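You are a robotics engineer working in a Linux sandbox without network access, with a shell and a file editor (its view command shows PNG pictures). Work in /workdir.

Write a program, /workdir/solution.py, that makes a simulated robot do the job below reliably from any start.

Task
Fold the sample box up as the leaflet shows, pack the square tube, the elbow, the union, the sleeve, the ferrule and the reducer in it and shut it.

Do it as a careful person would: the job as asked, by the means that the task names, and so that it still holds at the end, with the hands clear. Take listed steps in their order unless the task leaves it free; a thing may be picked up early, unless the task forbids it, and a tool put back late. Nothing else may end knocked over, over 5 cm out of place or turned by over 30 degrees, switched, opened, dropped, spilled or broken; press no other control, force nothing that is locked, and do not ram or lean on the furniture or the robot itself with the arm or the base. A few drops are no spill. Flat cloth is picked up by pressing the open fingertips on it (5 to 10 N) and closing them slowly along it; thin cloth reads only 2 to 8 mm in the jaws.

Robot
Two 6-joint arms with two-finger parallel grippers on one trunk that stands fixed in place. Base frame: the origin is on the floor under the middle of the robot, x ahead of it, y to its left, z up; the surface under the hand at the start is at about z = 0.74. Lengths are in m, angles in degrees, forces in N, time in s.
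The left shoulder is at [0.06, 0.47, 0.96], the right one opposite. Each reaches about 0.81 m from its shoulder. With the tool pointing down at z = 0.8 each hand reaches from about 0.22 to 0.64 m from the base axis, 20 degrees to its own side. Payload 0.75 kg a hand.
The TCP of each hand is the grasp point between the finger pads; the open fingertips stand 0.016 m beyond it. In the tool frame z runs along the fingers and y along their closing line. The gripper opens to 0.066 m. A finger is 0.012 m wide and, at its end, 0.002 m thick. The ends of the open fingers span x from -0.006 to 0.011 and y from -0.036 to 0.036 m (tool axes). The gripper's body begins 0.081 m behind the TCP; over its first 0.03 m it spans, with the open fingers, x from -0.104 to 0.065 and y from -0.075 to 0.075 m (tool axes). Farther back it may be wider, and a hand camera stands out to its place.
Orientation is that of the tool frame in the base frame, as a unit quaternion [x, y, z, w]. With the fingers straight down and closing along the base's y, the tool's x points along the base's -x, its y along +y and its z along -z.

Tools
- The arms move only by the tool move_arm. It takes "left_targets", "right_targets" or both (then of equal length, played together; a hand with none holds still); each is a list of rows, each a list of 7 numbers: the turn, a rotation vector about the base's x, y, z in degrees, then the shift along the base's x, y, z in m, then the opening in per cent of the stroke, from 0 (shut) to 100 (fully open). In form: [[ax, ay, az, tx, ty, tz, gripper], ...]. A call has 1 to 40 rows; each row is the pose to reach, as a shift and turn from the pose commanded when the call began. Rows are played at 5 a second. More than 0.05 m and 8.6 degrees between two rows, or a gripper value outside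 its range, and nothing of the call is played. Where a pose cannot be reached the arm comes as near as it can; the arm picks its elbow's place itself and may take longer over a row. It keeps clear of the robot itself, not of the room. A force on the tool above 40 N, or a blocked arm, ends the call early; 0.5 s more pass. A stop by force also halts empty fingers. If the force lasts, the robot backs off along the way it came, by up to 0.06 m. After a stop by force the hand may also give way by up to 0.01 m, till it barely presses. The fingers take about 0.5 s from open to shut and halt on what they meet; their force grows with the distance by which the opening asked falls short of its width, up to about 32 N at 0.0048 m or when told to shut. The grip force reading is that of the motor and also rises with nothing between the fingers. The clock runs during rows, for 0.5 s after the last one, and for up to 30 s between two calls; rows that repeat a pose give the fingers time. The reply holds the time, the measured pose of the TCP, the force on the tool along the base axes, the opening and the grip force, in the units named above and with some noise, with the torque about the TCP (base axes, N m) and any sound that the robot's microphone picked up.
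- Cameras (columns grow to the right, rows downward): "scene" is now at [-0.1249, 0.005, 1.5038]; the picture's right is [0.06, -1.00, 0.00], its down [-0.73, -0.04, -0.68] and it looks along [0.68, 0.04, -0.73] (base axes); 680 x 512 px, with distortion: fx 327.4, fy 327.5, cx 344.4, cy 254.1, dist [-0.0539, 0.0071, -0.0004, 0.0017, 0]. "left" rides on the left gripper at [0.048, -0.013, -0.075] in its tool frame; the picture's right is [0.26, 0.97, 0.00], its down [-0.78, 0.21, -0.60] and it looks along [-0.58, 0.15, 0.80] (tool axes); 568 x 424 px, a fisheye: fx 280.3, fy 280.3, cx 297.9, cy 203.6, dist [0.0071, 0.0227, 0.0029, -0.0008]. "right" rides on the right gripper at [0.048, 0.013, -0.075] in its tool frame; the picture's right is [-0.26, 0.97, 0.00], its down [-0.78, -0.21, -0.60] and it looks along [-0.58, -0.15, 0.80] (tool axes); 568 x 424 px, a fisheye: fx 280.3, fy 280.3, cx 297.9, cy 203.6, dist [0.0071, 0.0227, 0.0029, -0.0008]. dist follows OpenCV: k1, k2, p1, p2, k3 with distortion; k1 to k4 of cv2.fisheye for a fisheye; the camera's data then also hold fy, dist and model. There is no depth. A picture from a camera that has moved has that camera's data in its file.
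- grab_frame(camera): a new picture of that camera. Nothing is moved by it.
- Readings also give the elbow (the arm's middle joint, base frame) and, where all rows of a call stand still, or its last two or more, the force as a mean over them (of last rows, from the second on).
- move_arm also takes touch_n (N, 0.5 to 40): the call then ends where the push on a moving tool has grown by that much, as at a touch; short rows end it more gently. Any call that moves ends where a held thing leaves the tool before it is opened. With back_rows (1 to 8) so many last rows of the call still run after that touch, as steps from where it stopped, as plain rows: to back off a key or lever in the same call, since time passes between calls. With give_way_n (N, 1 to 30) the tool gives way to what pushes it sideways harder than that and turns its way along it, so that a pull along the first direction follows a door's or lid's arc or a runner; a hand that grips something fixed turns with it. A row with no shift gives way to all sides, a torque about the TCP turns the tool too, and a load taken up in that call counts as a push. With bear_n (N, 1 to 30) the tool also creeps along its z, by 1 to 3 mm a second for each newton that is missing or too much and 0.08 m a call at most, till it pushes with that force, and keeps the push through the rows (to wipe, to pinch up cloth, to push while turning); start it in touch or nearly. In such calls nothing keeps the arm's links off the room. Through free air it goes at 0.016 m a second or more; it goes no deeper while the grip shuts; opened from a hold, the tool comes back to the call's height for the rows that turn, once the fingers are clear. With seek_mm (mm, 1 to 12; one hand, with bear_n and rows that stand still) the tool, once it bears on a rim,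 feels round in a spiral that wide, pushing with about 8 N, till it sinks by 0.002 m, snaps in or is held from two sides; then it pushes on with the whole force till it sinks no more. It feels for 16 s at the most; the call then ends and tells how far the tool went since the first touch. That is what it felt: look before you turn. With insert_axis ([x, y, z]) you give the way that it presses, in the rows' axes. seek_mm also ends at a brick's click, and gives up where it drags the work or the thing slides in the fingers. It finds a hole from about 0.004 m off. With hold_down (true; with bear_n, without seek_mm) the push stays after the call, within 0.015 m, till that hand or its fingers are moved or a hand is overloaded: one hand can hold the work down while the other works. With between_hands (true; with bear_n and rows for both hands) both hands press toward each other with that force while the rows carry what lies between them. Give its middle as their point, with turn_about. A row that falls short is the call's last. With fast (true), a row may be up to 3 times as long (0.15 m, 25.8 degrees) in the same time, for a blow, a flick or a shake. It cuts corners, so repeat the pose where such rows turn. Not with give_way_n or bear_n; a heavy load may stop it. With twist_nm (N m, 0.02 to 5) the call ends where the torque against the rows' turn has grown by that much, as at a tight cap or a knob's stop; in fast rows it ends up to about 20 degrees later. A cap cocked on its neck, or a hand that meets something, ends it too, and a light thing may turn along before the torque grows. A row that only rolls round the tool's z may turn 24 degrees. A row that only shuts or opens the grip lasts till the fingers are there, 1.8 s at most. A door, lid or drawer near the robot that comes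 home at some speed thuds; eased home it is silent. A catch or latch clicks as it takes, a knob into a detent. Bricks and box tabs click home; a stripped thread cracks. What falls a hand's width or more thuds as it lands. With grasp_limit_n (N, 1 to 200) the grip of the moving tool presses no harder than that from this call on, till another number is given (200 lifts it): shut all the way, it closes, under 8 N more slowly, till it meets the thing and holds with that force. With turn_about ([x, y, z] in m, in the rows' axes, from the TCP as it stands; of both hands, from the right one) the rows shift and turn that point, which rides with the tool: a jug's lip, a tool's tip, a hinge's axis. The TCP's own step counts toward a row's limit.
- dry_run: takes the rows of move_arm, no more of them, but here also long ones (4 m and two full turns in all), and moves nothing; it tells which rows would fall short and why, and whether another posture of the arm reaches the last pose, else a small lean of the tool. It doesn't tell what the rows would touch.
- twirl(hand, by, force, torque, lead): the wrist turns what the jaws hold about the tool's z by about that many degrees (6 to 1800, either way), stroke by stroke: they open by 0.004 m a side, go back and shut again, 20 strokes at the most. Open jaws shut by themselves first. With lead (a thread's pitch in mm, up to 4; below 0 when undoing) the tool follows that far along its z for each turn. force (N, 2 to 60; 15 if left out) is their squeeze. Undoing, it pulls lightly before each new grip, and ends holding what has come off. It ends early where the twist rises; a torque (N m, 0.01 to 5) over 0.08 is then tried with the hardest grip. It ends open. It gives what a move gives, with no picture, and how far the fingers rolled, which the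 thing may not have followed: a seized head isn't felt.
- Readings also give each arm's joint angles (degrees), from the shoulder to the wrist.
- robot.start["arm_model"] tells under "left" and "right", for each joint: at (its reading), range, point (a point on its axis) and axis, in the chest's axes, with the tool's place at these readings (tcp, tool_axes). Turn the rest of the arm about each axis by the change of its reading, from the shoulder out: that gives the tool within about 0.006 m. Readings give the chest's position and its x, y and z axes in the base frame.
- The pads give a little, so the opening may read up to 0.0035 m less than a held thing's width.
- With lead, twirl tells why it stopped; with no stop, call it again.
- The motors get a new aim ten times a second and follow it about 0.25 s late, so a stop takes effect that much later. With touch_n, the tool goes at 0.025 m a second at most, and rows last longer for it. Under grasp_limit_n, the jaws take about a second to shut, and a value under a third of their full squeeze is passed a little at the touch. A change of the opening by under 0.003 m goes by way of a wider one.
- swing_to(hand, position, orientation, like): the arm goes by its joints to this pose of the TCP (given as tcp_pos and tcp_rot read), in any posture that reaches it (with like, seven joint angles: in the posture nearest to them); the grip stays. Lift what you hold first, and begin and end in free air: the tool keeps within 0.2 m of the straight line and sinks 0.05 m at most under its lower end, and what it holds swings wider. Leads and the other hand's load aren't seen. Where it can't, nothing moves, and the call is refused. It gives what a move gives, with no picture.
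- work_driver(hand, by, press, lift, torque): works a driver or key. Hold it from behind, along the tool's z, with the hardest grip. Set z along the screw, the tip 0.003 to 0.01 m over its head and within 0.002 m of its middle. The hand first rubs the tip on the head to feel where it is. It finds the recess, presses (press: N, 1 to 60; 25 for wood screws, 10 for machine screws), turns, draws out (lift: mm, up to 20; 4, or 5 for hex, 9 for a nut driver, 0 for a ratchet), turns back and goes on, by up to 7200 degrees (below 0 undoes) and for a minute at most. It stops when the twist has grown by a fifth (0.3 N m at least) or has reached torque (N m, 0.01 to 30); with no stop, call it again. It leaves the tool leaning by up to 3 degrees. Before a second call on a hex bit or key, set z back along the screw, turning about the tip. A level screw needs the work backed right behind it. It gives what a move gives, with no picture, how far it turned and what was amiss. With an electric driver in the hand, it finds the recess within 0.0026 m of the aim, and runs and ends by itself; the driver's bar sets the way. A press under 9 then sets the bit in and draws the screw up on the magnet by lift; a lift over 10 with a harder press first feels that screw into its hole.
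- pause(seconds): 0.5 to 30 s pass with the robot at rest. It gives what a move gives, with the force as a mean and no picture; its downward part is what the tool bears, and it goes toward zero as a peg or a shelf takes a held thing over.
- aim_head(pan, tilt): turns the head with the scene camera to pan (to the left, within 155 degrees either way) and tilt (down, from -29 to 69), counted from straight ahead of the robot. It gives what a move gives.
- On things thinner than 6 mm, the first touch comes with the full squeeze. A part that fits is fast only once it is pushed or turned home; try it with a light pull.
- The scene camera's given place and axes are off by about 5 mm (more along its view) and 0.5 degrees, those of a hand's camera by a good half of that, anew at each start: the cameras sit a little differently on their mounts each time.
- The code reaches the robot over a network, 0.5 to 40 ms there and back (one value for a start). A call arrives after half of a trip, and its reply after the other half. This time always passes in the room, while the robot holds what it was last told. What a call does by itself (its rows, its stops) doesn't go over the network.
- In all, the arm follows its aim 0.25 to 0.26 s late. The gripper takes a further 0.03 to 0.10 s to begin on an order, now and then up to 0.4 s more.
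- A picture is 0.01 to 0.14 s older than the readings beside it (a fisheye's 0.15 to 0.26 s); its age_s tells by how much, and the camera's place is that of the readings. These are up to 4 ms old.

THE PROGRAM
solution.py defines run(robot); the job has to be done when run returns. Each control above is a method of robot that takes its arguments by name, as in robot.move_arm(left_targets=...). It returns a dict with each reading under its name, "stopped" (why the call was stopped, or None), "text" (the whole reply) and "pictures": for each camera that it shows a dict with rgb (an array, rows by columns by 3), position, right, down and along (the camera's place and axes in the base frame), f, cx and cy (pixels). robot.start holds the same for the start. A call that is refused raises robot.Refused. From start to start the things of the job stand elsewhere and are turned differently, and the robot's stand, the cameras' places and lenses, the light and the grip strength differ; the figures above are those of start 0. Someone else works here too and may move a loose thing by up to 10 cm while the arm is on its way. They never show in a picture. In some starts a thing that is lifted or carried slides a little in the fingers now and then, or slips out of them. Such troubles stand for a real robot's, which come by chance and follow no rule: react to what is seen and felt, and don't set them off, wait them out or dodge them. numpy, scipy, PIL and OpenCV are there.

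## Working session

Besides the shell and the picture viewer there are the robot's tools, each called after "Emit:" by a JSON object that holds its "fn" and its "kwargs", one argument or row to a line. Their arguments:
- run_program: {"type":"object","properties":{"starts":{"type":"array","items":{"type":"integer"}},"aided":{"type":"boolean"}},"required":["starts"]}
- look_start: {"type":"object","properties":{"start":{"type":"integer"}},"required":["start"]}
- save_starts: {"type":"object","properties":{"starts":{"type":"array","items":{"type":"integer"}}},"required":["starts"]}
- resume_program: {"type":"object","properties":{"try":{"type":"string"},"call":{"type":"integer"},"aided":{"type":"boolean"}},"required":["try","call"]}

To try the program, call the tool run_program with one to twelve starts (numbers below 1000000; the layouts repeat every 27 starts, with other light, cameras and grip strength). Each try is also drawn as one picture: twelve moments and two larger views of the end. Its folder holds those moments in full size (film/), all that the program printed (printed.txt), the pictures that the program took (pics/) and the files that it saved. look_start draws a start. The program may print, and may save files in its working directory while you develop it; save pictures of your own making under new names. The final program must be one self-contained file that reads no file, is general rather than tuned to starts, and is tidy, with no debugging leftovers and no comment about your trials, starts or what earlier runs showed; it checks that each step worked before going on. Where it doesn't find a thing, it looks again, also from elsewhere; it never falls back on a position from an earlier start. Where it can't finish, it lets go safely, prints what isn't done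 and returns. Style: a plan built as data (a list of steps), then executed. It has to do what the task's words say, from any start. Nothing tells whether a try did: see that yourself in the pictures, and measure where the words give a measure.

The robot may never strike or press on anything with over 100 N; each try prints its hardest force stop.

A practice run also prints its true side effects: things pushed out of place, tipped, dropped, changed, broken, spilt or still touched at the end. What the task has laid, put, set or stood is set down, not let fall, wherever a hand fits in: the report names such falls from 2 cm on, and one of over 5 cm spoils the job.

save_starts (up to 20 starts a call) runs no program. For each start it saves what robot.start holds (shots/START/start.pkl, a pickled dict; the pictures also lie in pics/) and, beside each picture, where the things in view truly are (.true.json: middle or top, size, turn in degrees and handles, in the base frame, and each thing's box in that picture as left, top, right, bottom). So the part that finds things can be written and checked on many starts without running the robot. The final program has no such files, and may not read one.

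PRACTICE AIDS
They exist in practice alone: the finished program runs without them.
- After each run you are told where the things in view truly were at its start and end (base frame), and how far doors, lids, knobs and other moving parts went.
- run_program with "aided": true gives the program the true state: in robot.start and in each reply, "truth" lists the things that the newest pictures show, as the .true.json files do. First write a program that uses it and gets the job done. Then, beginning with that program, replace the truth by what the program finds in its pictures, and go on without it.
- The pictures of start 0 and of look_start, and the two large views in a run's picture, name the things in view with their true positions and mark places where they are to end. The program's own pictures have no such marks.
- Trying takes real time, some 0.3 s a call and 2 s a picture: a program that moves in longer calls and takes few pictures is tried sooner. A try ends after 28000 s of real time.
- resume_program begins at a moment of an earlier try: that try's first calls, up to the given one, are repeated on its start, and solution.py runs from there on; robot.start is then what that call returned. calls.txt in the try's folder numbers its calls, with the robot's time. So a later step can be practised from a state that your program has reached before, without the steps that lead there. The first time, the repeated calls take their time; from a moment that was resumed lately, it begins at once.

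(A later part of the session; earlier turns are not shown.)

```bash
cd /workdir && for s in 0 7 19 2; do echo == $s; cat runs/061_start$s/steps.txt | head -70; done
```

```text
== 0
221 [51, 6] [52, 5] d [10, 2] 
224 [-195, -1] [-129, 6] d [-2, 0] f0 t-0 i0 
226 [-183, -1] [-117, 7] d [2, 1] f0 t-0 i0 
228 [-183, -1] [-117, 7] d [0, 1] f0 t-0 i0 
230 [-182, 1] [-116, 9] d [1, 2] f1 t-0 i0 
232 [-182, 1] [-116, 9] d [1, 1] f2 t-0 i0 
234 [-181, 6] [-116, 14] d [1, -2] f3 t1 i1 
236 [-175, 24] [-110, 18] d [0, 0] f-0 t14 i14 
238 [-152, 45] [-89, 26] d [2, 2] f-0 t11 i55 
240 [-126, 48] [-64, 26] d [3, -3] f1 t11 i84 
242 [-161, 57] [-98, 37] d [1, 0] f0 t0 i40 
244 [-175, 47] [-111, 29] d [1, 1] f0 t0 i40 
246 [-174, 20] [-109, 30] d [0, 0] f0 t0 i40 
248 [-144, 39] [-81, 56] d [4, 4] f4 t5 i60 
250 [-129, 42] [-65, 58] d [3, 1] f5 t8 i78 
252 [-111, 39] [-63, 52] d [3, 1] f6 t12 i100 
254 [-97, 30] [-73, 36] d [2, 1] f4 t11 i127 
256 [-91, 13] [-67, 19] d [-1, 0] f-0 t10 i152 
258 [-90, 3] [-67, 8] d [-2, -2] f-0 t24 i156 
260 [-92, 20] [-68, 26] d [0, 1] f-0 t15 i139 
262 [-112, 37] [-68, 48] d [0, 0] f2 t9 i105 
264 [-139, 40] [-75, 56] d [0, 0] f1 t9 i86 
272 [51, 6] [51, 5] d [9, 2] i85 
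278 [-132, 28] [-131, 28] d [-3, -2] f-0 t6 i85 
280 [-122, 56] [-121, 56] d [-2, -1] f29 t6 i61 
282 [-123, 52] [-123, 52] d [-1, 0] f25 t6 i64 
284 [-154, 7] [-88, 13] d [1, 0] f16 t6 i68 
286 [-130, 7] [-65, 14] d [0, 0] f16 t6 i68 
288 [-107, 36] [-44, 52] d [1, 3] f50 t7 i70 
290 [-94, 38] [-30, 54] d [2, 2] f64 t7 i70 
292 [-88, 40] [-42, 87] d [3, 0] f68 t7 i70 
294 [-81, 41] [-34, 88] d [0, -1] f78 t7 i70 
296 [-77, 42] [-31, 89] d [0, 0] f82 t7 i70 
298 [-77, 43] [-40, 80] d [1, 1] f83 t7 i70 
300 [-78, 41] [-37, 62] d [0, 0] f83 t8 i85 
302 [-76, 39] [-35, 56] d [1, 2] f84 t9 i91 
304 [-76, 36] [-36, 49] d [1, 2] f85 t9 i101 
306 [-77, 30] [-40, 39] d [0, -1] f86 t10 i114 
308 [-79, 25] [-46, 32] d [-2, -2] f88 t12 i126 
310 [-77, 24] [-49, 30] d [0, 1] f89 t13 i131 
312 [-77, 21] [-54, 25] d [0, 0] f90 t18 i138 
314 [-73, 22] [-57, 24] d [3, 1] f90 t24 i137 
316 [-73, 22] [-64, 23] d [3, 1] f90 t41 i131 
318 [-76, 20] [-59, 18] d [3, 3] f90 t34 i133 
320 [-73, 19] [-67, 18] d [1, 2] f90 t52 i128 
322 [-72, 17] [-64, 18] d [4, 2] f90 t50 i127 
324 [-76, 16] [-61, 19] d [3, 2] f90 t41 i130 
326 [-76, 17] [-61, 18] d [3, 2] f90 t40 i130 
328 [-72, 17] [-67, 17] d [2, 1] f90 t52 i127 
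330 [-73, 20] [-67, 19] d [2, 4] f90 t55 i125 
332 [-77, 20] [-64, 18] d [2, 3] f90 t47 i128 
334 [-76, 16] [-62, 17] d [3, 0] f90 t46 i128 
336 [-72, 16] [-67, 16] d [3, 0] f90 t52 i127 
338 [-73, 19] [-67, 19] d [2, 3] f90 t55 i125 
340 [-76, 19] [-63, 16] d [3, 1] f90 t46 i128 
342 [-76, 16] [-62, 17] d [3, 1] f90 t45 i128 
344 [-72, 16] [-67, 17] d [3, 0] f90 t52 i127 
346 [-73, 20] [-67, 19] d [2, 3] f90 t55 i125 
348 [-76, 19] [-63, 17] d [3, 2] f90 t46 i128 
350 [-76, 16] [-62, 17] d [3, 0] f90 t46 i128 
352 [-72, 16] [-66, 17] d [3, 0] f90 t52 i127 
354 [-73, 19] [-67, 18] d [2, 3] f90 t55 i125 
356 [-76, 18] [-63, 16] d [3, 1] f90 t46 i128 
358 [-76, 16] [-63, 17] d [3, 0] f90 t46 i128 
360 [-72, 16] [-66, 16] d [3, 0] f90 t52 i127 
362 [-73, 19] [-67, 18] d [3, 3] f90 t55 i125 
364 [-77, 19] [-64, 17] d [2, 2] f90 t48 i128 
366 [-76, 16] [-63, 17] d [3, 0] f90 t47 i127 
368 [-72, 16] [-66, 16] d [3, 0] f90 t52 i127 
370 [-73, 19] [-67, 18] d [2, 3] f90 t55 i125 
== 7
186 [43, 4] [43, 4] d [1, 0] 
189 [-197, -1] [-131, 5] d [-4, -1] f0 t-0 i0 
191 [-182, -1] [-116, 7] d [3, 0] f0 t-0 i0 
193 [-181, -1] [-116, 7] d [1, 0] f0 t-0 i0 
195 [-181, 0] [-115, 8] d [1, 1] f1 t-0 i0 
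197 [-180, 1] [-115, 9] d [1, 0] f1 t-0 i0 
199 [-180, 4] [-115, 12] d [1, -3] f3 t0 i0 
201 [-174, 24] [-108, 17] d [0, 0] f-0 t14 i14 
203 [-152, 44] [-89, 25] d [2, 2] f-0 t10 i55 
205 [-127, 46] [-64, 25] d [2, -3] f-0 t11 i83 
207 [-162, 56] [-99, 36] d [-1, 0] f-0 t0 i40 
209 [-175, 45] [-112, 27] d [0, 0] f-0 t0 i40 
211 [-173, 19] [-108, 29] d [1, -1] f-0 t0 i40 
213 [-144, 38] [-81, 55] d [4, 3] f4 t5 i58 
215 [-128, 42] [-64, 58] d [4, 1] f4 t9 i77 
217 [-112, 40] [-64, 52] d [2, 2] f6 t12 i97 
219 [-98, 29] [-73, 35] d [1, 0] f1 t11 i126 
221 [-90, 14] [-65, 20] d [0, 0] f-0 t10 i153 
223 [-89, 4] [-66, 9] d [-2, -2] f-0 t24 i156 
225 [-93, 19] [-68, 25] d [-1, 1] f-0 t14 i139 
227 [-115, 37] [-70, 48] d [-3, -1] f2 t9 i100 
229 [-139, 40] [-76, 55] d [0, 0] f1 t9 i86 
237 [42, 4] [42, 4] d [1, 0] i86 
243 [-131, 28] [-130, 28] d [-1, -2] f-0 t7 i83 
245 [-120, 56] [-120, 56] d [-1, -1] f29 t7 i59 
247 [-123, 52] [-122, 52] d [-1, -1] f25 t6 i63 
249 [-154, 9] [-89, 15] d [0, 2] f15 t6 i68 
251 [-130, 9] [-64, 15] d [1, 2] f15 t6 i68 
253 [-108, 35] [-44, 52] d [1, 2] f48 t7 i72 
255 [-94, 38] [-30, 55] d [2, 3] f62 t7 i72 
257 [-89, 38] [-43, 84] d [1, -2] f63 t7 i72 
259 [-80, 42] [-34, 89] d [0, 0] f77 t7 i72 
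261 [-78, 43] [-31, 90] d [0, 1] f80 t7 i72 
263 [-76, 44] [-39, 82] d [1, 2] f82 t7 i72 
265 [-77, 42] [-36, 63] d [1, 1] f81 t8 i86 
267 [-76, 39] [-35, 56] d [1, 2] f81 t10 i94 
269 [-77, 33] [-37, 46] d [1, -1] f83 t10 i106 
271 [-76, 31] [-39, 40] d [1, 0] f84 t11 i114 
273 [-74, 31] [-41, 38] d [2, 4] f85 t11 i118 
275 [-81, 21] [-52, 26] d [-4, -3] f90 t16 i139 
277 [-76, 21] [-54, 25] d [0, 0] f90 t22 i137 
279 [-72, 23] [-56, 26] d [4, 2] f90 t26 i137 
281 [-72, 23] [-62, 24] d [4, 2] f91 t39 i133 
283 [-75, 21] [-58, 19] d [4, 4] f90 t35 i133 
285 [-71, 20] [-65, 19] d [2, 4] f90 t52 i128 
287 [-70, 18] [-63, 20] d [6, 3] f90 t50 i127 
289 [-74, 18] [-59, 21] d [5, 3] f90 t41 i130 
291 [-75, 18] [-60, 20] d [4, 3] f90 t41 i130 
293 [-70, 18] [-65, 19] d [4, 2] f90 t52 i127 
295 [-72, 20] [-65, 19] d [3, 3] f90 t55 i125 
297 [-76, 18] [-63, 16] d [2, 1] f90 t49 i128 
299 [-76, 15] [-62, 16] d [3, -1] f90 t48 i128 
301 [-71, 15] [-65, 16] d [4, -1] f90 t52 i127 
303 [-72, 18] [-66, 17] d [4, 2] f90 t55 i125 
305 [-76, 19] [-62, 17] d [3, 2] f90 t47 i128 
307 [-76, 15] [-62, 15] d [4, -1] f90 t47 i128 
309 [-71, 15] [-66, 16] d [4, 0] f90 t52 i127 
311 [-72, 18] [-66, 17] d [3, 1] f90 t55 i125 
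313 [-77, 18] [-63, 16] d [2, 1] f90 t50 i127 
315 [-76, 14] [-63, 15] d [3, -2] f90 t48 i128 
317 [-71, 14] [-65, 15] d [4, -1] f90 t52 i127 
319 [-72, 18] [-66, 17] d [3, 1] f90 t55 i125 
321 [-76, 18] [-63, 16] d [3, 1] f90 t48 i128 
323 [-76, 15] [-62, 16] d [4, 0] f90 t47 i128 
325 [-71, 15] [-66, 16] d [4, -1] f90 t52 i127 
327 [-72, 18] [-66, 17] d [3, 1] f90 t55 i125 
329 [-76, 18] [-63, 15] d [2, 1] f90 t48 i128 
331 [-76, 14] [-62, 15] d [3, -2] f90 t47 i128 
333 [-71, 14] [-66, 15] d [4, -1] f90 t52 i127 
335 [-72, 17] [-66, 16] d [3, 1] f90 t55 i125 
== 19
196 [43, 4] [43, 4] d [1, 0] 
199 [-196, -2] [-130, 4] d [-2, -2] f0 t0 i0 
201 [-182, -2] [-117, 6] d [2, -1] f0 t0 i0 
203 [-182, -2] [-116, 6] d [1, -1] f0 t0 i0 
205 [-181, 0] [-116, 8] d [1, 2] f1 t0 i0 
207 [-181, 1] [-116, 9] d [1, 1] f2 t0 i0 
209 [-180, 7] [-114, 15] d [1, -1] f2 t2 i2 
211 [-160, 25] [-95, 20] d [14, 2] f1 t-0 i-0 
213 [-190, 12] [-125, 19] d [0, 1] f1 t-0 i-0 
215 [-193, -2] [-127, 4] d [-3, -2] f1 t-0 i-0 
217 [-180, -2] [-114, 6] d [2, -1] f1 t-0 i-0 
219 [-179, -2] [-114, 5] d [0, -1] f1 t-0 i-0 
221 [-179, -1] [-114, 6] d [0, 0] f1 t-0 i-0 
223 [-179, -1] [-114, 7] d [0, -1] f1 t-0 i-0 
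225 [-178, 6] [-113, 14] d [1, -2] f3 t1 i1 
227 [-171, 26] [-105, 19] d [1, 2] f-0 t15 i17 
229 [-147, 44] [-84, 26] d [5, 2] f-0 t13 i56 
231 [-124, 48] [-61, 27] d [3, -2] f1 t12 i82 
233 [-159, 57] [-96, 37] d [1, 1] f0 t0 i39 
235 [-173, 46] [-109, 28] d [1, 0] f0 t0 i39 
237 [-173, 20] [-107, 30] d [-1, 1] f0 t0 i39 
239 [-143, 38] [-79, 55] d [4, 3] f4 t5 i58 
241 [-126, 43] [-62, 59] d [4, 2] f5 t9 i77 
243 [-108, 40] [-60, 53] d [4, 2] f6 t12 i100 
245 [-97, 30] [-73, 36] d [0, 1] f1 t11 i124 
247 [-88, 15] [-64, 21] d [0, 1] f-0 t10 i149 
249 [-88, 4] [-64, 10] d [-3, -1] f-0 t20 i156 
251 [-90, 20] [-66, 26] d [0, 1] f-0 t12 i140 
253 [-111, 38] [-67, 48] d [-1, 0] f1 t7 i106 
255 [-138, 40] [-74, 55] d [0, 0] f1 t6 i85 
263 [44, 4] [45, 4] d [3, 0] i85 
269 [-132, 29] [-131, 29] d [-2, -1] f-0 t5 i85 
271 [-120, 59] [-119, 58] d [0, 1] f31 t5 i60 
273 [-123, 52] [-123, 52] d [-1, -1] f23 t4 i67 
275 [-155, 5] [-89, 12] d [0, -1] f16 t4 i67 
277 [-130, 6] [-65, 13] d [0, -1] f16 t4 i67 
279 [-107, 36] [-44, 52] d [1, 3] f49 t4 i69 
281 [-93, 39] [-30, 55] d [3, 3] f64 t5 i69 
283 [-90, 37] [-43, 84] d [1, -3] f64 t5 i69 
285 [-80, 43] [-33, 90] d [1, 1] f79 t5 i69 
287 [-77, 44] [-31, 90] d [0, 1] f82 t5 i69 
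289 [-75, 43] [-38, 81] d [2, 1] f84 t5 i69 
291 [-78, 40] [-37, 60] d [0, -1] f80 t6 i90 
293 [-77, 39] [-36, 55] d [1, 1] f82 t7 i94 
295 [-74, 39] [-35, 52] d [3, 5] f86 t7 i96 
297 [-78, 28] [-41, 37] d [-1, -2] f88 t9 i118 
299 [-79, 26] [-46, 32] d [-2, -2] f89 t10 i129 
301 [-77, 24] [-49, 29] d [0, 0] f90 t11 i134 
303 [-76, 19] [-53, 24] d [0, -2] f90 t21 i136 
305 [-72, 23] [-56, 25] d [4, 2] f90 t25 i135 
307 [-71, 23] [-62, 24] d [4, 2] f90 t40 i131 
309 [-75, 21] [-59, 19] d [3, 4] f90 t36 i132 
311 [-72, 20] [-66, 20] d [2, 4] f90 t52 i127 
313 [-71, 19] [-63, 20] d [5, 4] f90 t50 i127 
315 [-76, 18] [-60, 21] d [3, 4] f90 t41 i130 
317 [-76, 19] [-61, 21] d [3, 4] f90 t42 i129 
319 [-71, 19] [-66, 20] d [3, 4] f90 t52 i127 
321 [-73, 20] [-67, 19] d [2, 4] f90 t55 i125 
323 [-76, 21] [-62, 20] d [3, 5] f90 t45 i128 
325 [-76, 15] [-62, 15] d [3, -1] f90 t47 i128 
327 [-71, 15] [-66, 15] d [4, -1] f90 t52 i127 
329 [-73, 17] [-67, 16] d [3, 1] f90 t55 i125 
331 [-75, 19] [-62, 17] d [4, 2] f90 t46 i128 
333 [-75, 16] [-62, 17] d [3, 0] f90 t46 i128 
335 [-71, 16] [-66, 16] d [4, 0] f90 t52 i127 
337 [-72, 18] [-67, 17] d [3, 2] f90 t55 i125 
339 [-76, 19] [-62, 17] d [3, 2] f90 t46 i128 
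341 [-76, 15] [-62, 16] d [3, -1] f90 t46 i128 
343 [-71, 15] [-66, 16] d [4, -1] f90 t52 i127 
345 [-72, 18] [-66, 17] d [3, 1] f90 t55 i125 
== 2
223 [43, 5] [44, 4] d [2, 0] 
226 [-195, -1] [-130, 6] d [-2, 0] f0 t-0 i0 
228 [-184, -1] [-118, 7] d [1, 0] f0 t-0 i0 
230 [-183, -1] [-118, 7] d [0, 0] f0 t-0 i0 
232 [-183, 0] [-117, 7] d [1, 1] f1 t-0 i0 
234 [-183, 0] [-117, 8] d [1, -1] f1 t-0 i0 
236 [-182, 6] [-117, 14] d [1, -2] f3 t2 i2 
238 [-176, 24] [-110, 18] d [0, 0] f-0 t14 i15 
240 [-151, 44] [-88, 25] d [4, 0] f-0 t11 i58 
242 [-126, 48] [-64, 26] d [3, -4] f1 t12 i85 
244 [-162, 59] [-99, 39] d [1, 1] f0 t0 i40 
246 [-176, 48] [-113, 29] d [0, 1] f0 t0 i40 
248 [-175, 19] [-110, 29] d [-1, -1] f0 t0 i40 
250 [-144, 39] [-81, 56] d [5, 4] f4 t5 i60 
252 [-129, 42] [-65, 58] d [3, 1] f5 t8 i77 
254 [-113, 38] [-65, 51] d [2, 0] f5 t12 i101 
256 [-99, 28] [-74, 34] d [1, -1] f3 t12 i128 
258 [-91, 12] [-67, 18] d [-1, -2] f-0 t10 i154 
260 [-90, 3] [-67, 9] d [-2, -2] f-0 t24 i156 
262 [-91, 20] [-67, 26] d [1, 1] f-0 t14 i140 
264 [-111, 37] [-67, 48] d [1, 0] f2 t9 i107 
266 [-138, 41] [-74, 56] d [2, 1] f1 t8 i86 
274 [43, 5] [44, 4] d [2, 0] i86 
280 [-132, 28] [-131, 28] d [-3, -2] f-0 t7 i84 
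282 [-122, 57] [-121, 56] d [-2, 0] f29 t7 i59 
284 [-123, 53] [-122, 53] d [-1, 0] f26 t6 i63 
286 [-154, 6] [-88, 13] d [1, 0] f15 t6 i68 
288 [-131, 5] [-65, 12] d [-1, -2] f15 t6 i68 
290 [-107, 35] [-43, 51] d [2, 2] f51 t6 i70 
292 [-93, 36] [-29, 53] d [3, 1] f65 t7 i70 
294 [-87, 40] [-41, 87] d [3, 0] f70 t7 i70 
296 [-80, 42] [-34, 88] d [1, 0] f80 t7 i70 
298 [-77, 42] [-31, 88] d [0, 0] f83 t7 i70 
300 [-76, 44] [-39, 82] d [1, 2] f86 t7 i70 
302 [-82, 39] [-34, 62] d [0, 0] f76 t-6 i100 
304 [-80, 39] [-31, 59] d [2, 3] f79 t-8 i104 
306 [-84, 33] [-39, 47] d [-4, 0] f71 t-10 i124 
308 [-83, 33] [-37, 45] d [-2, 4] f71 t-9 i123 
310 [-82, 33] [-36, 43] d [1, 8] f73 t-9 i123 
312 [-82, 33] [-35, 43] d [4, 12] f73 t-9 i123 
314 [-82, 32] [-35, 43] d [6, 14] f74 t-9 i123 
316 [-82, 32] [-35, 40] d [9, 14] f74 t-6 i120 
318 [-82, 32] [-35, 40] d [12, 14] f74 t-5 i120 
320 [-82, 18] [-27, 12] d [-3, -1] f81 t-1 i87 
322 [-76, 18] [-33, 13] d [-3, 0] f87 t-2 i86 
324 [-94, 10] [-52, 17] d [0, -3] f56 t0 i98 
326 [-80, 11] [-31, 20] d [-2, -1] f70 t0 i87 
328 [-81, 17] [-31, 12] d [-2, -1] f82 t0 i87 
330 [-77, 17] [-34, 12] d [-2, -1] f86 t-0 i85 
332 [-93, 9] [-51, 16] d [0, -3] f57 t0 i97 
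334 [-80, 12] [-31, 21] d [-1, 0] f71 t-1 i85 
336 [-80, 17] [-31, 12] d [-1, -1] f83 t-1 i85 
338 [-77, 17] [-34, 13] d [-1, -1] f86 t-1 i85 
340 [-94, 9] [-52, 16] d [0, -3] f56 t0 i98 
342 [-80, 11] [-31, 20] d [-1, 0] f70 t0 i87 
344 [-81, 18] [-32, 12] d [-2, -1] f82 t0 i87 
346 [-77, 18] [-34, 13] d [-2, -1] f86 t-0 i86 
348 [-92, 10] [-50, 17] d [1, -2] f58 t0 i97 
350 [-80, 11] [-31, 19] d [-2, -1] f70 t0 i87 
352 [-81, 18] [-31, 13] d [-2, -1] f82 t0 i87 
354 [-77, 18] [-34, 13] d [-2, -1] f85 t-0 i86 
356 [-93, 10] [-51, 17] d [0, -3] f57 t0 i98 
358 [-81, 10] [-31, 19] d [-2, -1] f70 t0 i87 
360 [-81, 17] [-31, 12] d [-2, -2] f82 t0 i87 
362 [-77, 17] [-35, 12] d [-2, -2] f86 t-0 i85 
364 [-92, 9] [-50, 17] d [1, -3] f58 t0 i96 
366 [-78, 11] [-30, 19] d [0, -1] f72 t0 i87 
368 [-80, 17] [-31, 12] d [-1, -1] f83 t0 i87 
370 [-77, 17] [-34, 12] d [-1, -1] f86 t-1 i86 
372 [-92, 9] [-50, 16] d [2, -3] f58 t0 i97 
```

```bash
cd /workdir && cat src/b_arm.py src/d_rig.py src/y_plan.py src/z_run.py
```

```text
# ---------------------------------------------------------------- arms

JOINTS = [0, 1, 3, 4, 5, 6]
STROKE = 0.066
TIP = np.array([0.003, 0.0, 0.0168])
MOUNTS = {"left": frame((0.0482, -0.0127, -0.0748), rot((-0.5439, -0.4181, 1.2644))),
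          "right": frame((0.0482, 0.0128, -0.0742), rot((-0.4481, -0.5825, 1.7594)))}
FINGER = np.array([(0.008, 0.0, 0.0168), (-0.0019, 0.0, 0.0169), (-0.0273, 0.0069, -0.055), (0.0165, 0.0199, -0.025),
                   (0.008, 0.0024, 0.0168), (-0.0019, 0.002, 0.0169), (-0.013, 0.02, -0.025), (-0.028, 0.026, -0.055),
                   (0.028, 0.0069, -0.042), (0.028, 0.026, -0.042), (0.028, 0.0069, -0.055), (0.028, 0.026, -0.06),
                   (-0.02, 0.008, -0.081), (0.02, 0.008, -0.081), (-0.02, 0.03, -0.081), (0.02, 0.03, -0.081)])
STIFFNESS = np.array([110.0, 265.0, 227.0, 15.0, 37.0, 10.0])


class Arm:
    """Kinematics of one arm, its calibration and the play that friction leaves in its joints."""

    def __init__(self, start, side):
        model = start["arm_model"][side]
        self.side = side
        self.sign = 1 if side == "left" else -1
        self.zero = np.radians(np.array(model["at"])[JOINTS])
        self.limits = np.radians(np.array(model["range"])[JOINTS])
        self.pivots = np.array(model["point"])[JOINTS] + start["chest position"]
        self.axes = unit(np.array(model["axis"])[JOINTS])
        self.home = frame(np.add(model["tcp"], start["chest position"]),
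                          Rotation.from_matrix(np.array(model["tool_axes"]).T).as_matrix())
        self.shoulder = self.pivots[1]
        self.offsets = np.zeros(6)
        self.mount = MOUNTS[side]
        self.way = np.zeros(6)
        self.opening = STROKE
        self.push = np.zeros(3)
        self.read(start)
        self.order = self.reading.copy()
        self.goal, self.aim, self.lost = self.pose, self.q, False

    def chain(self, q):
        """The flange pose at these joint angles, with each joint's axis and a point on it."""
        axes, place = np.eye(3), np.zeros(3)
        lines, points = [], []
        for axis, pivot, angle in zip(self.axes, self.pivots, q - self.zero):
            lines.append(axes @ axis)
            points.append(axes @ pivot + place)
            step = rot(axis * angle)
            place = place + axes @ (pivot - step @ pivot)
            axes = axes @ step
        return frame(place, axes) @ self.home, np.array(lines), np.array(points)

    def jacobian(self, q):
        pose, lines, points = self.chain(q)
        return pose, np.vstack([np.cross(lines, pose[:3, 3] - points).T, lines.T])

    def invert(self, target, q, rounds=40, damping=2e-6):
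        """Joint angles near q that bring the flange to the target, and the error that is left."""
        for _ in range(rounds):
            pose, jacobian = self.jacobian(q)
            error = np.r_[target[:3, 3] - pose[:3, 3], 0.2 * rotvec(target[:3, :3] @ pose[:3, :3].T)]
            if np.linalg.norm(error) < 3e-5:
                break
            jacobian[3:] *= 0.2
            step = jacobian.T @ np.linalg.solve(jacobian @ jacobian.T + damping * np.eye(6), error)
            q = np.clip(q + step * min(1.0, 0.3 / np.abs(step).max()), *self.limits.T)
        return q, np.linalg.norm(error)

    def true_pose(self, q):
        return self.chain(q + self.offsets)[0]

    def solve(self, pose, q):
        """Joint readings at which the fingers truly stand at this pose."""
        q, error = self.invert(pose, q + self.offsets)
        return q - self.offsets, error

    def read(self, reply):
        self.reading = frame(reply[self.side + "_tcp_pos"], Rotation.from_quat(reply[self.side + "_tcp_rot"]).as_matrix())
        rough = np.radians(np.array(reply[self.side + "_joint angles"])[JOINTS])
        self.q = self.invert(self.reading, rough, 2, 2e-3)[0]
        self.gap = reply[self.side + "_finger_gap"]
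        self.force = np.array(reply[self.side + "_ft_force"])

    @property
    def pose(self):
        return self.true_pose(self.q)

    def lag(self, q):
        """How far each joint sags under the arm's weight, and how far friction makes it trail its order."""
        pose, lines, points = self.chain(q)
        hand = pose[:3, 3] - 0.1 * pose[:3, 2]
        arm_lever = np.cross(0.3 * points[2] + 0.35 * points[4] + 0.35 * hand - points[1], lines[1])[2]
        hand_lever = np.cross(hand - points[4], lines[4])[2]
        return (np.radians([0, 3.6 * arm_lever, 0.33, 0, 2.8 * hand_lever, 0]),
                np.radians([0.14, 0.4 + 1.9 * arm_lever, 0.38, 0.12, 0.22, 0.14]))

    def orders(self, path, pushes):
        """Poses to command so that the joints, lagging by their play, follow a path of joint angles."""
        poses = []
        for q, push in zip(path, pushes):
            aim = q + self.jacobian(q)[1][:3].T @ push / STIFFNESS
            moved = np.abs(aim - self.aim) > np.radians(0.06)
            self.way, self.aim = np.where(moved, np.sign(aim - self.aim), self.way), np.where(moved, aim, self.aim)
            sag, play = self.lag(q)
            poses.append(self.chain(aim + self.way * play - sag)[0])
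        return poses

    def postures(self, pose):
        """The sets of joint readings that reach a pose, elbow up."""
        wrist = pose[:3, 3] - 0.2 * pose[:3, 2] - self.shoulder
        swing = -self.sign * np.arctan2(wrist[1], wrist[0])
        first = self.solve(pose, self.q)
        found = [first[0]] if first[1] < 3e-4 else []
        for roll, pitch, spin in ((0, 1, 0), (0, 1, 2.2), (0, 1, -2.2), (1.5, 1, -1.5), (-1.5, 1, 1.5), (0, -0.5, 1), (0, -0.5, -1)):
            if found:
                break
            q, error = self.solve(pose, np.array([swing, 0.5, 1.5, roll, pitch, spin]))
            found += [q] * bool(error < 3e-4)
        for q in found[:1]:
            flipped = q + self.offsets
            flipped[3:] = flipped[3] + np.pi, -flipped[4], flipped[5] + np.pi
            flipped[[3, 5]] = (flipped[[3, 5]] + np.pi) % (2 * np.pi) - np.pi
            other, error = self.solve(pose, flipped - self.offsets)
            found += [other] * bool(error < 3e-4)
        return found


def finger_points(gap):
    """The corners of both fingers in the tool's frame."""
    return np.array([(FINGER + (0, gap / 2, 0)) * (1, side, 1) for side in (-1, 1)])


def hand_blocks(gap):
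    """The hand as blocks in the tool's frame, each by two opposite corners."""
    return np.array([[(-0.033, -0.075, -0.115), (0.033, 0.075, -0.081)], [(-0.104, -0.022, -0.135), (-0.04, 0.022, -0.085)],
                     [(0.03, -0.025, -0.1), (0.065, 0.025, -0.07)], [(-0.03, -0.03, -0.24), (0.03, 0.03, -0.12)],
                     [(-0.028, -gap / 2 - 0.027, -0.081), (0.028, gap / 2 + 0.027, -0.04)],
                     [(-0.01, -gap / 2 - 0.012, -0.04), (0.014, gap / 2 + 0.012, 0.017)]])


def hand_points(gap):
    grid = np.array(np.meshgrid(*[np.linspace(0, 1, 5)] * 3)).reshape(3, -1).T
    return np.vstack([low + grid * (high - low) for low, high in hand_blocks(gap)])


def hand_skin(gap):
    """Points on the tapering fingers and on the corners of the hand's body, in the tool's frame."""
    fingers = [(x, side * (gap / 2 + y), TIP[2] - back) for back in np.arange(0, 0.057, 0.008) for side in (-1, 1)
               for y in (0, 0.002 + 0.43 * back) for x in np.linspace(-0.002 - 0.35 * back, 0.008 + 0.34 * back, 3)]
    return np.vstack([fingers, hand_points(gap)[:375:4]])


def hand_distance(points, pose, gap):
    """How near some points come to a hand."""
    local, blocks = apply(inverse(pose), points)[:, None], hand_blocks(gap)
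    return np.linalg.norm(np.maximum(np.maximum(blocks[:, 0] - local, local - blocks[:, 1]), 0), axis=2).min()


def fit_mount(pictures, side):
    """Where the hand's camera sits on the tool, from the outline of the open fingertips."""
    light = np.exp(np.percentile([picture.light for picture in pictures], 75, axis=0))
    places, ways = [], []
    for sign, corners in zip((-1, 1), finger_points(STROKE)):
        for first, second, count, sense in ((4, 3, 14, -1), (0, 1, 6, 1), (1, 2, 18, 1)):
            for share in np.linspace(0.12, 0.8, count):
                places.append(corners[first] + share * (corners[second] - corners[first]))
                ways.append((corners[second] - corners[first]) * sign * sense)
    places, ways = np.array(places), np.array(ways)

    def pixels(shift, points):
        return pictures[0].lens(apply(inverse(MOUNTS[side]), points - shift))

    shift = np.zeros(3)
    for span in (32, 24, 16, 10, 6, 3):
        spots = pixels(shift, places)
        across = unit((pixels(shift, places + 1e-3 * ways) - spots) @ [[0, 1], [-1, 0]])
        steps = np.arange(-span - 2, span + 2.01, 0.25)
        profile = pictures[0].sample(light, spots[:, None] + across[:, None] * steps[:, None])
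        rise = (profile[:, 12:-4] - profile[:, 4:-12]) * (profile[:, :-16] < 0.7 * profile[:, 16:])
        found = spots + across * steps[8:-8][rise.argmax(1)][:, None]
        clear = rise.max(1) > 15
        shift = least_squares(lambda s: np.r_[((pixels(s, places) - found) * across).sum(1) * clear, s / 0.01],
                              shift, x_scale=0.001, loss="cauchy", f_scale=span / 5).x
    return frame(shift) @ MOUNTS[side]


# ---------------------------------------------------------------- the robot

class Way:
    """A way point of one hand: tool pose, finger gap (None keeps it) and the force that it is to press with."""

    def __init__(self, pose, gap=None, push=(0, 0, 0)):
        self.pose, self.gap, self.push = pose, gap, np.array(push, float)


class Rig:
    """Moves the calibrated arms and takes pictures."""

    def __init__(self, robot):
        self.robot = robot
        self.arms = {side: Arm(robot.start, side) for side in ("left", "right")}
        self.scene_error = np.eye(4)
        self.clicks = 0

    def note(self, reply):
        for arm in self.arms.values():
            arm.read(reply)
        self.clicks += str(reply.get("heard")).count("click")
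        return reply

    def look(self, camera):
        picture = Picture(self.robot.grab_frame(camera=camera)["pictures"][camera])
        dark = picture.light < np.percentile(picture.light, 90) - 0.95
        dark &= picture.warmth < np.median(picture.warmth[dark]) + 0.3
        if camera == "scene":
            picture.pose = self.scene_error @ picture.pose
        else:
            arm = self.arms[camera]
            picture.pose, picture.q = arm.pose @ arm.mount, arm.q
        picture.hidden = cv2.dilate(cv2.morphologyEx(dark.astype(np.float32), cv2.MORPH_OPEN, np.ones((4, 4))), np.ones((5, 5)))
        return picture

    def command(self, arm, order, q):
        """Commands a pose outright. Rows only tell changes, and a stop leaves it unknown what they start from."""
        self.note(self.robot.swing_to(hand=arm.side, position=order[:3, 3].tolist(),
                                      orientation=Rotation.from_matrix(order[:3, :3]).as_quat().tolist(),
                                      like=np.degrees(np.insert(q, 2, 0)).tolist()))
        arm.order, arm.lost = order, False

    def swing(self, arm, q):
        arm.way = np.sign(q - arm.q)
        self.command(arm, arm.chain(q)[0], q)
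        arm.goal, arm.aim, arm.push = arm.pose, arm.q, np.zeros(3)

    def trace(self, arm, ways, speed, after=None):
        """Rows (joint readings, gap, push) along straight lines through the way points, from here or after a row."""
        rows, q = [], after[0] if after else arm.q
        last = Way(arm.true_pose(q), *after[1:]) if after else Way(arm.goal, arm.opening, arm.push)
        for way in ways:
            way = Way(way.pose, last.gap if way.gap is None else way.gap, way.push)
            distance, angle = apart(last.pose, way.pose)
            count = int(max(distance / (0.2 * speed), angle / min(6.0, 80 * speed), abs(way.gap - last.gap) / 0.025) + 0.999) or 1
            for share in np.arange(1, count + 1) / count:
                q, error = arm.solve(blend(last.pose, way.pose, share), q)
                if error > 0.002:
                    raise Trouble(f"the {arm.side} hand cannot reach {way.pose[:3, 3].round(3)}")
                rows.append((q, last.gap + share * (way.gap - last.gap), last.push + share * (way.push - last.push)))
            last = way
        return rows

    def other(self, arm):
        return self.arms["left" if arm.side == "right" else "right"]

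    def room(self, arm, rows):
        """How near the hand comes to the other one along these rows."""
        other = self.other(arm)
        return min(hand_distance(apply(arm.true_pose(q), hand_points(gap)), other.goal, other.opening) for q, gap, _ in rows)

    def play(self, tracks, rest=1):
        """Plays rows for one or both arms together; the shorter track waits at its end."""
        if len(tracks) == 1 and any(self.room(arm, rows[1:] or rows) <= 0 for arm, rows in tracks.items()):
            raise Trouble("the hands would meet")
        length = max(len(rows) for rows in tracks.values()) + rest
        orders = [{arm: (arm.order, arm.opening) for arm in self.arms.values()} for _ in range(length)]
        for arm, rows in tracks.items():
            rows = rows + rows[-1:] * (length - len(rows))
            for order, pose, row in zip(orders, arm.orders([row[0] for row in rows], [row[2] for row in rows]), rows):
                order[arm] = (pose, row[1])
        while orders:
            orders = orders[self.send(orders):]
        for arm, rows in tracks.items():
            arm.goal, arm.push = arm.true_pose(rows[-1][0]), rows[-1][2]

    def send(self, orders):
        """Makes one call of as many orders as fit into it, and tells how many of them are done."""
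        steps, last = [], {arm: arm.order for arm in self.arms.values()}
        for index, order in enumerate(orders):
            spans = [apart(last[arm], pose) for arm, (pose, _) in order.items()]
            count = int(max(max(distance / 0.048, angle / 8.3) for distance, angle in spans)) + 1
            steps += [(index + part // count, {arm: (blend(last[arm], pose, part / count), gap) for arm, (pose, gap) in order.items()})
                      for part in range(1, count + 1)]
            last = {arm: pose for arm, (pose, _) in order.items()}
        steps = steps[:40]
        reply = self.note(self.robot.move_arm(**{arm.side + "_targets": [
            [*np.degrees(rotvec(step[arm][0][:3, :3] @ arm.order[:3, :3].T)).tolist(),
             *(step[arm][0][:3, 3] - arm.order[:3, 3]).tolist(), float(np.clip(step[arm][1] / STROKE, 0, 1) * 100)]
            for _, step in steps] for arm in last}))
        stop, row = str(reply["stopped"]), re.search(r"row (\d+)", str(reply["stopped"]))
        done, step = steps[min(int(row[1]), len(steps)) - 1 if row else -1]
        for arm in last:
            arm.order, arm.opening = step[arm]
        if "left the tool" in stop:
            for arm in sorted(last, key=lambda arm: -np.linalg.norm(arm.push)):
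                self.command(arm, arm.order, arm.q)
        elif reply["stopped"] or "out of reach" in reply["text"]:
            for arm in last:
                arm.order, arm.goal, arm.aim, arm.push, arm.lost = arm.reading.copy(), arm.pose, arm.q, np.zeros(3), True
            raise Halted(stop if reply["stopped"] else "a pose was out of reach")
        return done

    def move(self, arm, ways, speed=0.06, rest=1):
        self.play({arm: self.trace(arm, ways, speed)}, rest)

    def steer(self, arm, ways, speed=0.04, most=7.0):
        """Takes way points one call at a time, each time pushing harder against what held the hand off the last one."""
        extra = np.zeros(3)
        for way in ways:
            self.move(arm, [Way(way.pose, way.gap, way.push + extra)], speed)
            reach = arm.jacobian(arm.q)[1][:3]
            extra += 0.7 * np.linalg.solve(reach / STIFFNESS @ reach.T, (arm.goal - arm.pose)[:3, 3])
            extra *= min(1, most / np.linalg.norm(extra))

    def glide(self, arm, q, gap=None, first=None):
        """Rows that take the joints straight to a posture."""
        gap, first = arm.opening if gap is None else gap, arm.q if first is None else first
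        count = int(max(np.abs(q - first).max() / 0.16, apart(arm.true_pose(first), arm.true_pose(q))[0] / 0.03)) + 1
        return [(first + (q - first) * share, gap, np.zeros(3)) for share in np.arange(1, count + 1) / count]

    def posture(self, arm, pose, near=None):
        found, near = arm.postures(pose), arm.q if near is None else near
        if not found:
            raise Trouble(f"the {arm.side} hand cannot reach {pose[:3, 3].round(3)}")
        return min(found, key=lambda q: np.abs(q - near)[3:].sum() + 0.5 * abs(q[3]))


# ---------------------------------------------------------------- the plan

class Step:
    """One step of the plan: the action with its arguments, where the box has to lie for it, and how it leaves the creases.

    The first of folds is checked against the pictures to within slack degrees. Panels that come in pairs are on the
    side that the action's first argument gives.
    """

    def __init__(self, title, action, *arguments, place=None, folds=(), slack=15):
        self.title, self.action, self.arguments, self.place, self.folds, self.slack = title, action, arguments, place, dict(folds), slack

    def made(self, job):
        """Measures the creases and tells whether they are as this step should leave them."""
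        folds = {job.named(name, *self.arguments[:1] or [0]): angle for name, angle in self.folds.items()}
        job.track(folds)
        name = next(iter(folds))
        return abs(job.box.angles[name] - folds[name]) < self.slack

    def attempt(self, job, again):
        if again and job.box:
            job.let_go()
            job.stand_by(job.front, job.rear)
            if self.folds and self.made(job):
                return
            if not self.folds:
                job.track()
                job.survey()
        if self.place:
            job.slide(*self.place)
        self.action(job, *self.arguments)
        if self.folds and not self.made(job):
            raise Trouble("the fold is not as it should be")


FAR, NEAR, FRONT, BACK = 1, -1, -1, 1
SIDE = {"side": 85, "front ear": -25, "back ear": -25}
PLAN = [
    Step("measure the flat box", Job.calibrate),
    Step("find the parts", Packer.survey),
    Step("make room for folding", Packer.clear),
    Step("stand the far side wall up", Job.fold_side, FAR, place=(0.38, 0.1), folds=SIDE),
    Step("stand the near side wall up", Job.fold_side, NEAR, place=(0.413, 0, 0.179, -0.052), folds=SIDE),
    Step("fold the far front ear in", Job.fold_ear, FAR, FRONT, place=(0.405, 0.02), folds={"front ear": 90}, slack=20),
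    Step("fold the near front ear in", Job.fold_ear, NEAR, FRONT, folds={"front ear": 90}, slack=20),
    Step("fold the far back ear in", Job.fold_ear, FAR, BACK, folds={"back ear": 90}, slack=20),
    Step("fold the near back ear in", Job.fold_ear, NEAR, BACK, folds={"back ear": 90}, slack=20),
    Step("crease the inner wall", Job.crease_inner, folds={"top": 72}, slack=25),
    Step("roll the front wall over the ears", Job.roll_front, folds={"front": 90, "top": 90, "inner": 90}, slack=8),
    Step("stand the far wing up", Job.fold_wing, FAR, place=(0.39, 0.075), folds={"wing": 94}),
    Step("stand the near wing up", Job.fold_wing, NEAR, place=(0.402, 0.11, 0.168, 0.228), folds={"wing": 94}),
    Step("crease the lid's flap", Job.fold_flap, place=(0.41, 0.1, 0, 0.228), folds={"flap": 58}, slack=20),
    Step("stand the back wall up", Job.raise_back, place=(0.35, 0, 0.07), folds={"back": 32, "lid": 6}),
    Step("find the parts again", Packer.survey),
    *(Step(f"pack the {name}", Packer.pack, name) for name in KINDS),
    Step("shut the lid", Job.shut_lid, folds={"lid": 92, "back": 89, "flap": 88}, slack=7),
]
TRIES = 4


def carry_out(job, step):
    """Tells whether a step was done within some tries."""
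    for attempt in range(TRIES):
        try:
            step.attempt(job, again=attempt > 0)
            return True
        except (Trouble, job.rig.robot.Refused) as trouble:
            print(f"{step.title}: {trouble}")
    return False


def run(robot):
    job = Packer(robot)
    for index, step in enumerate(PLAN):
        if not carry_out(job, step):
            print("Not done:", "; ".join(step.title for step in PLAN[index:]))
            break
    carry_out(job, Step("let go", Packer.let_go))
    carry_out(job, Step("take the hands away", Job.park))
```

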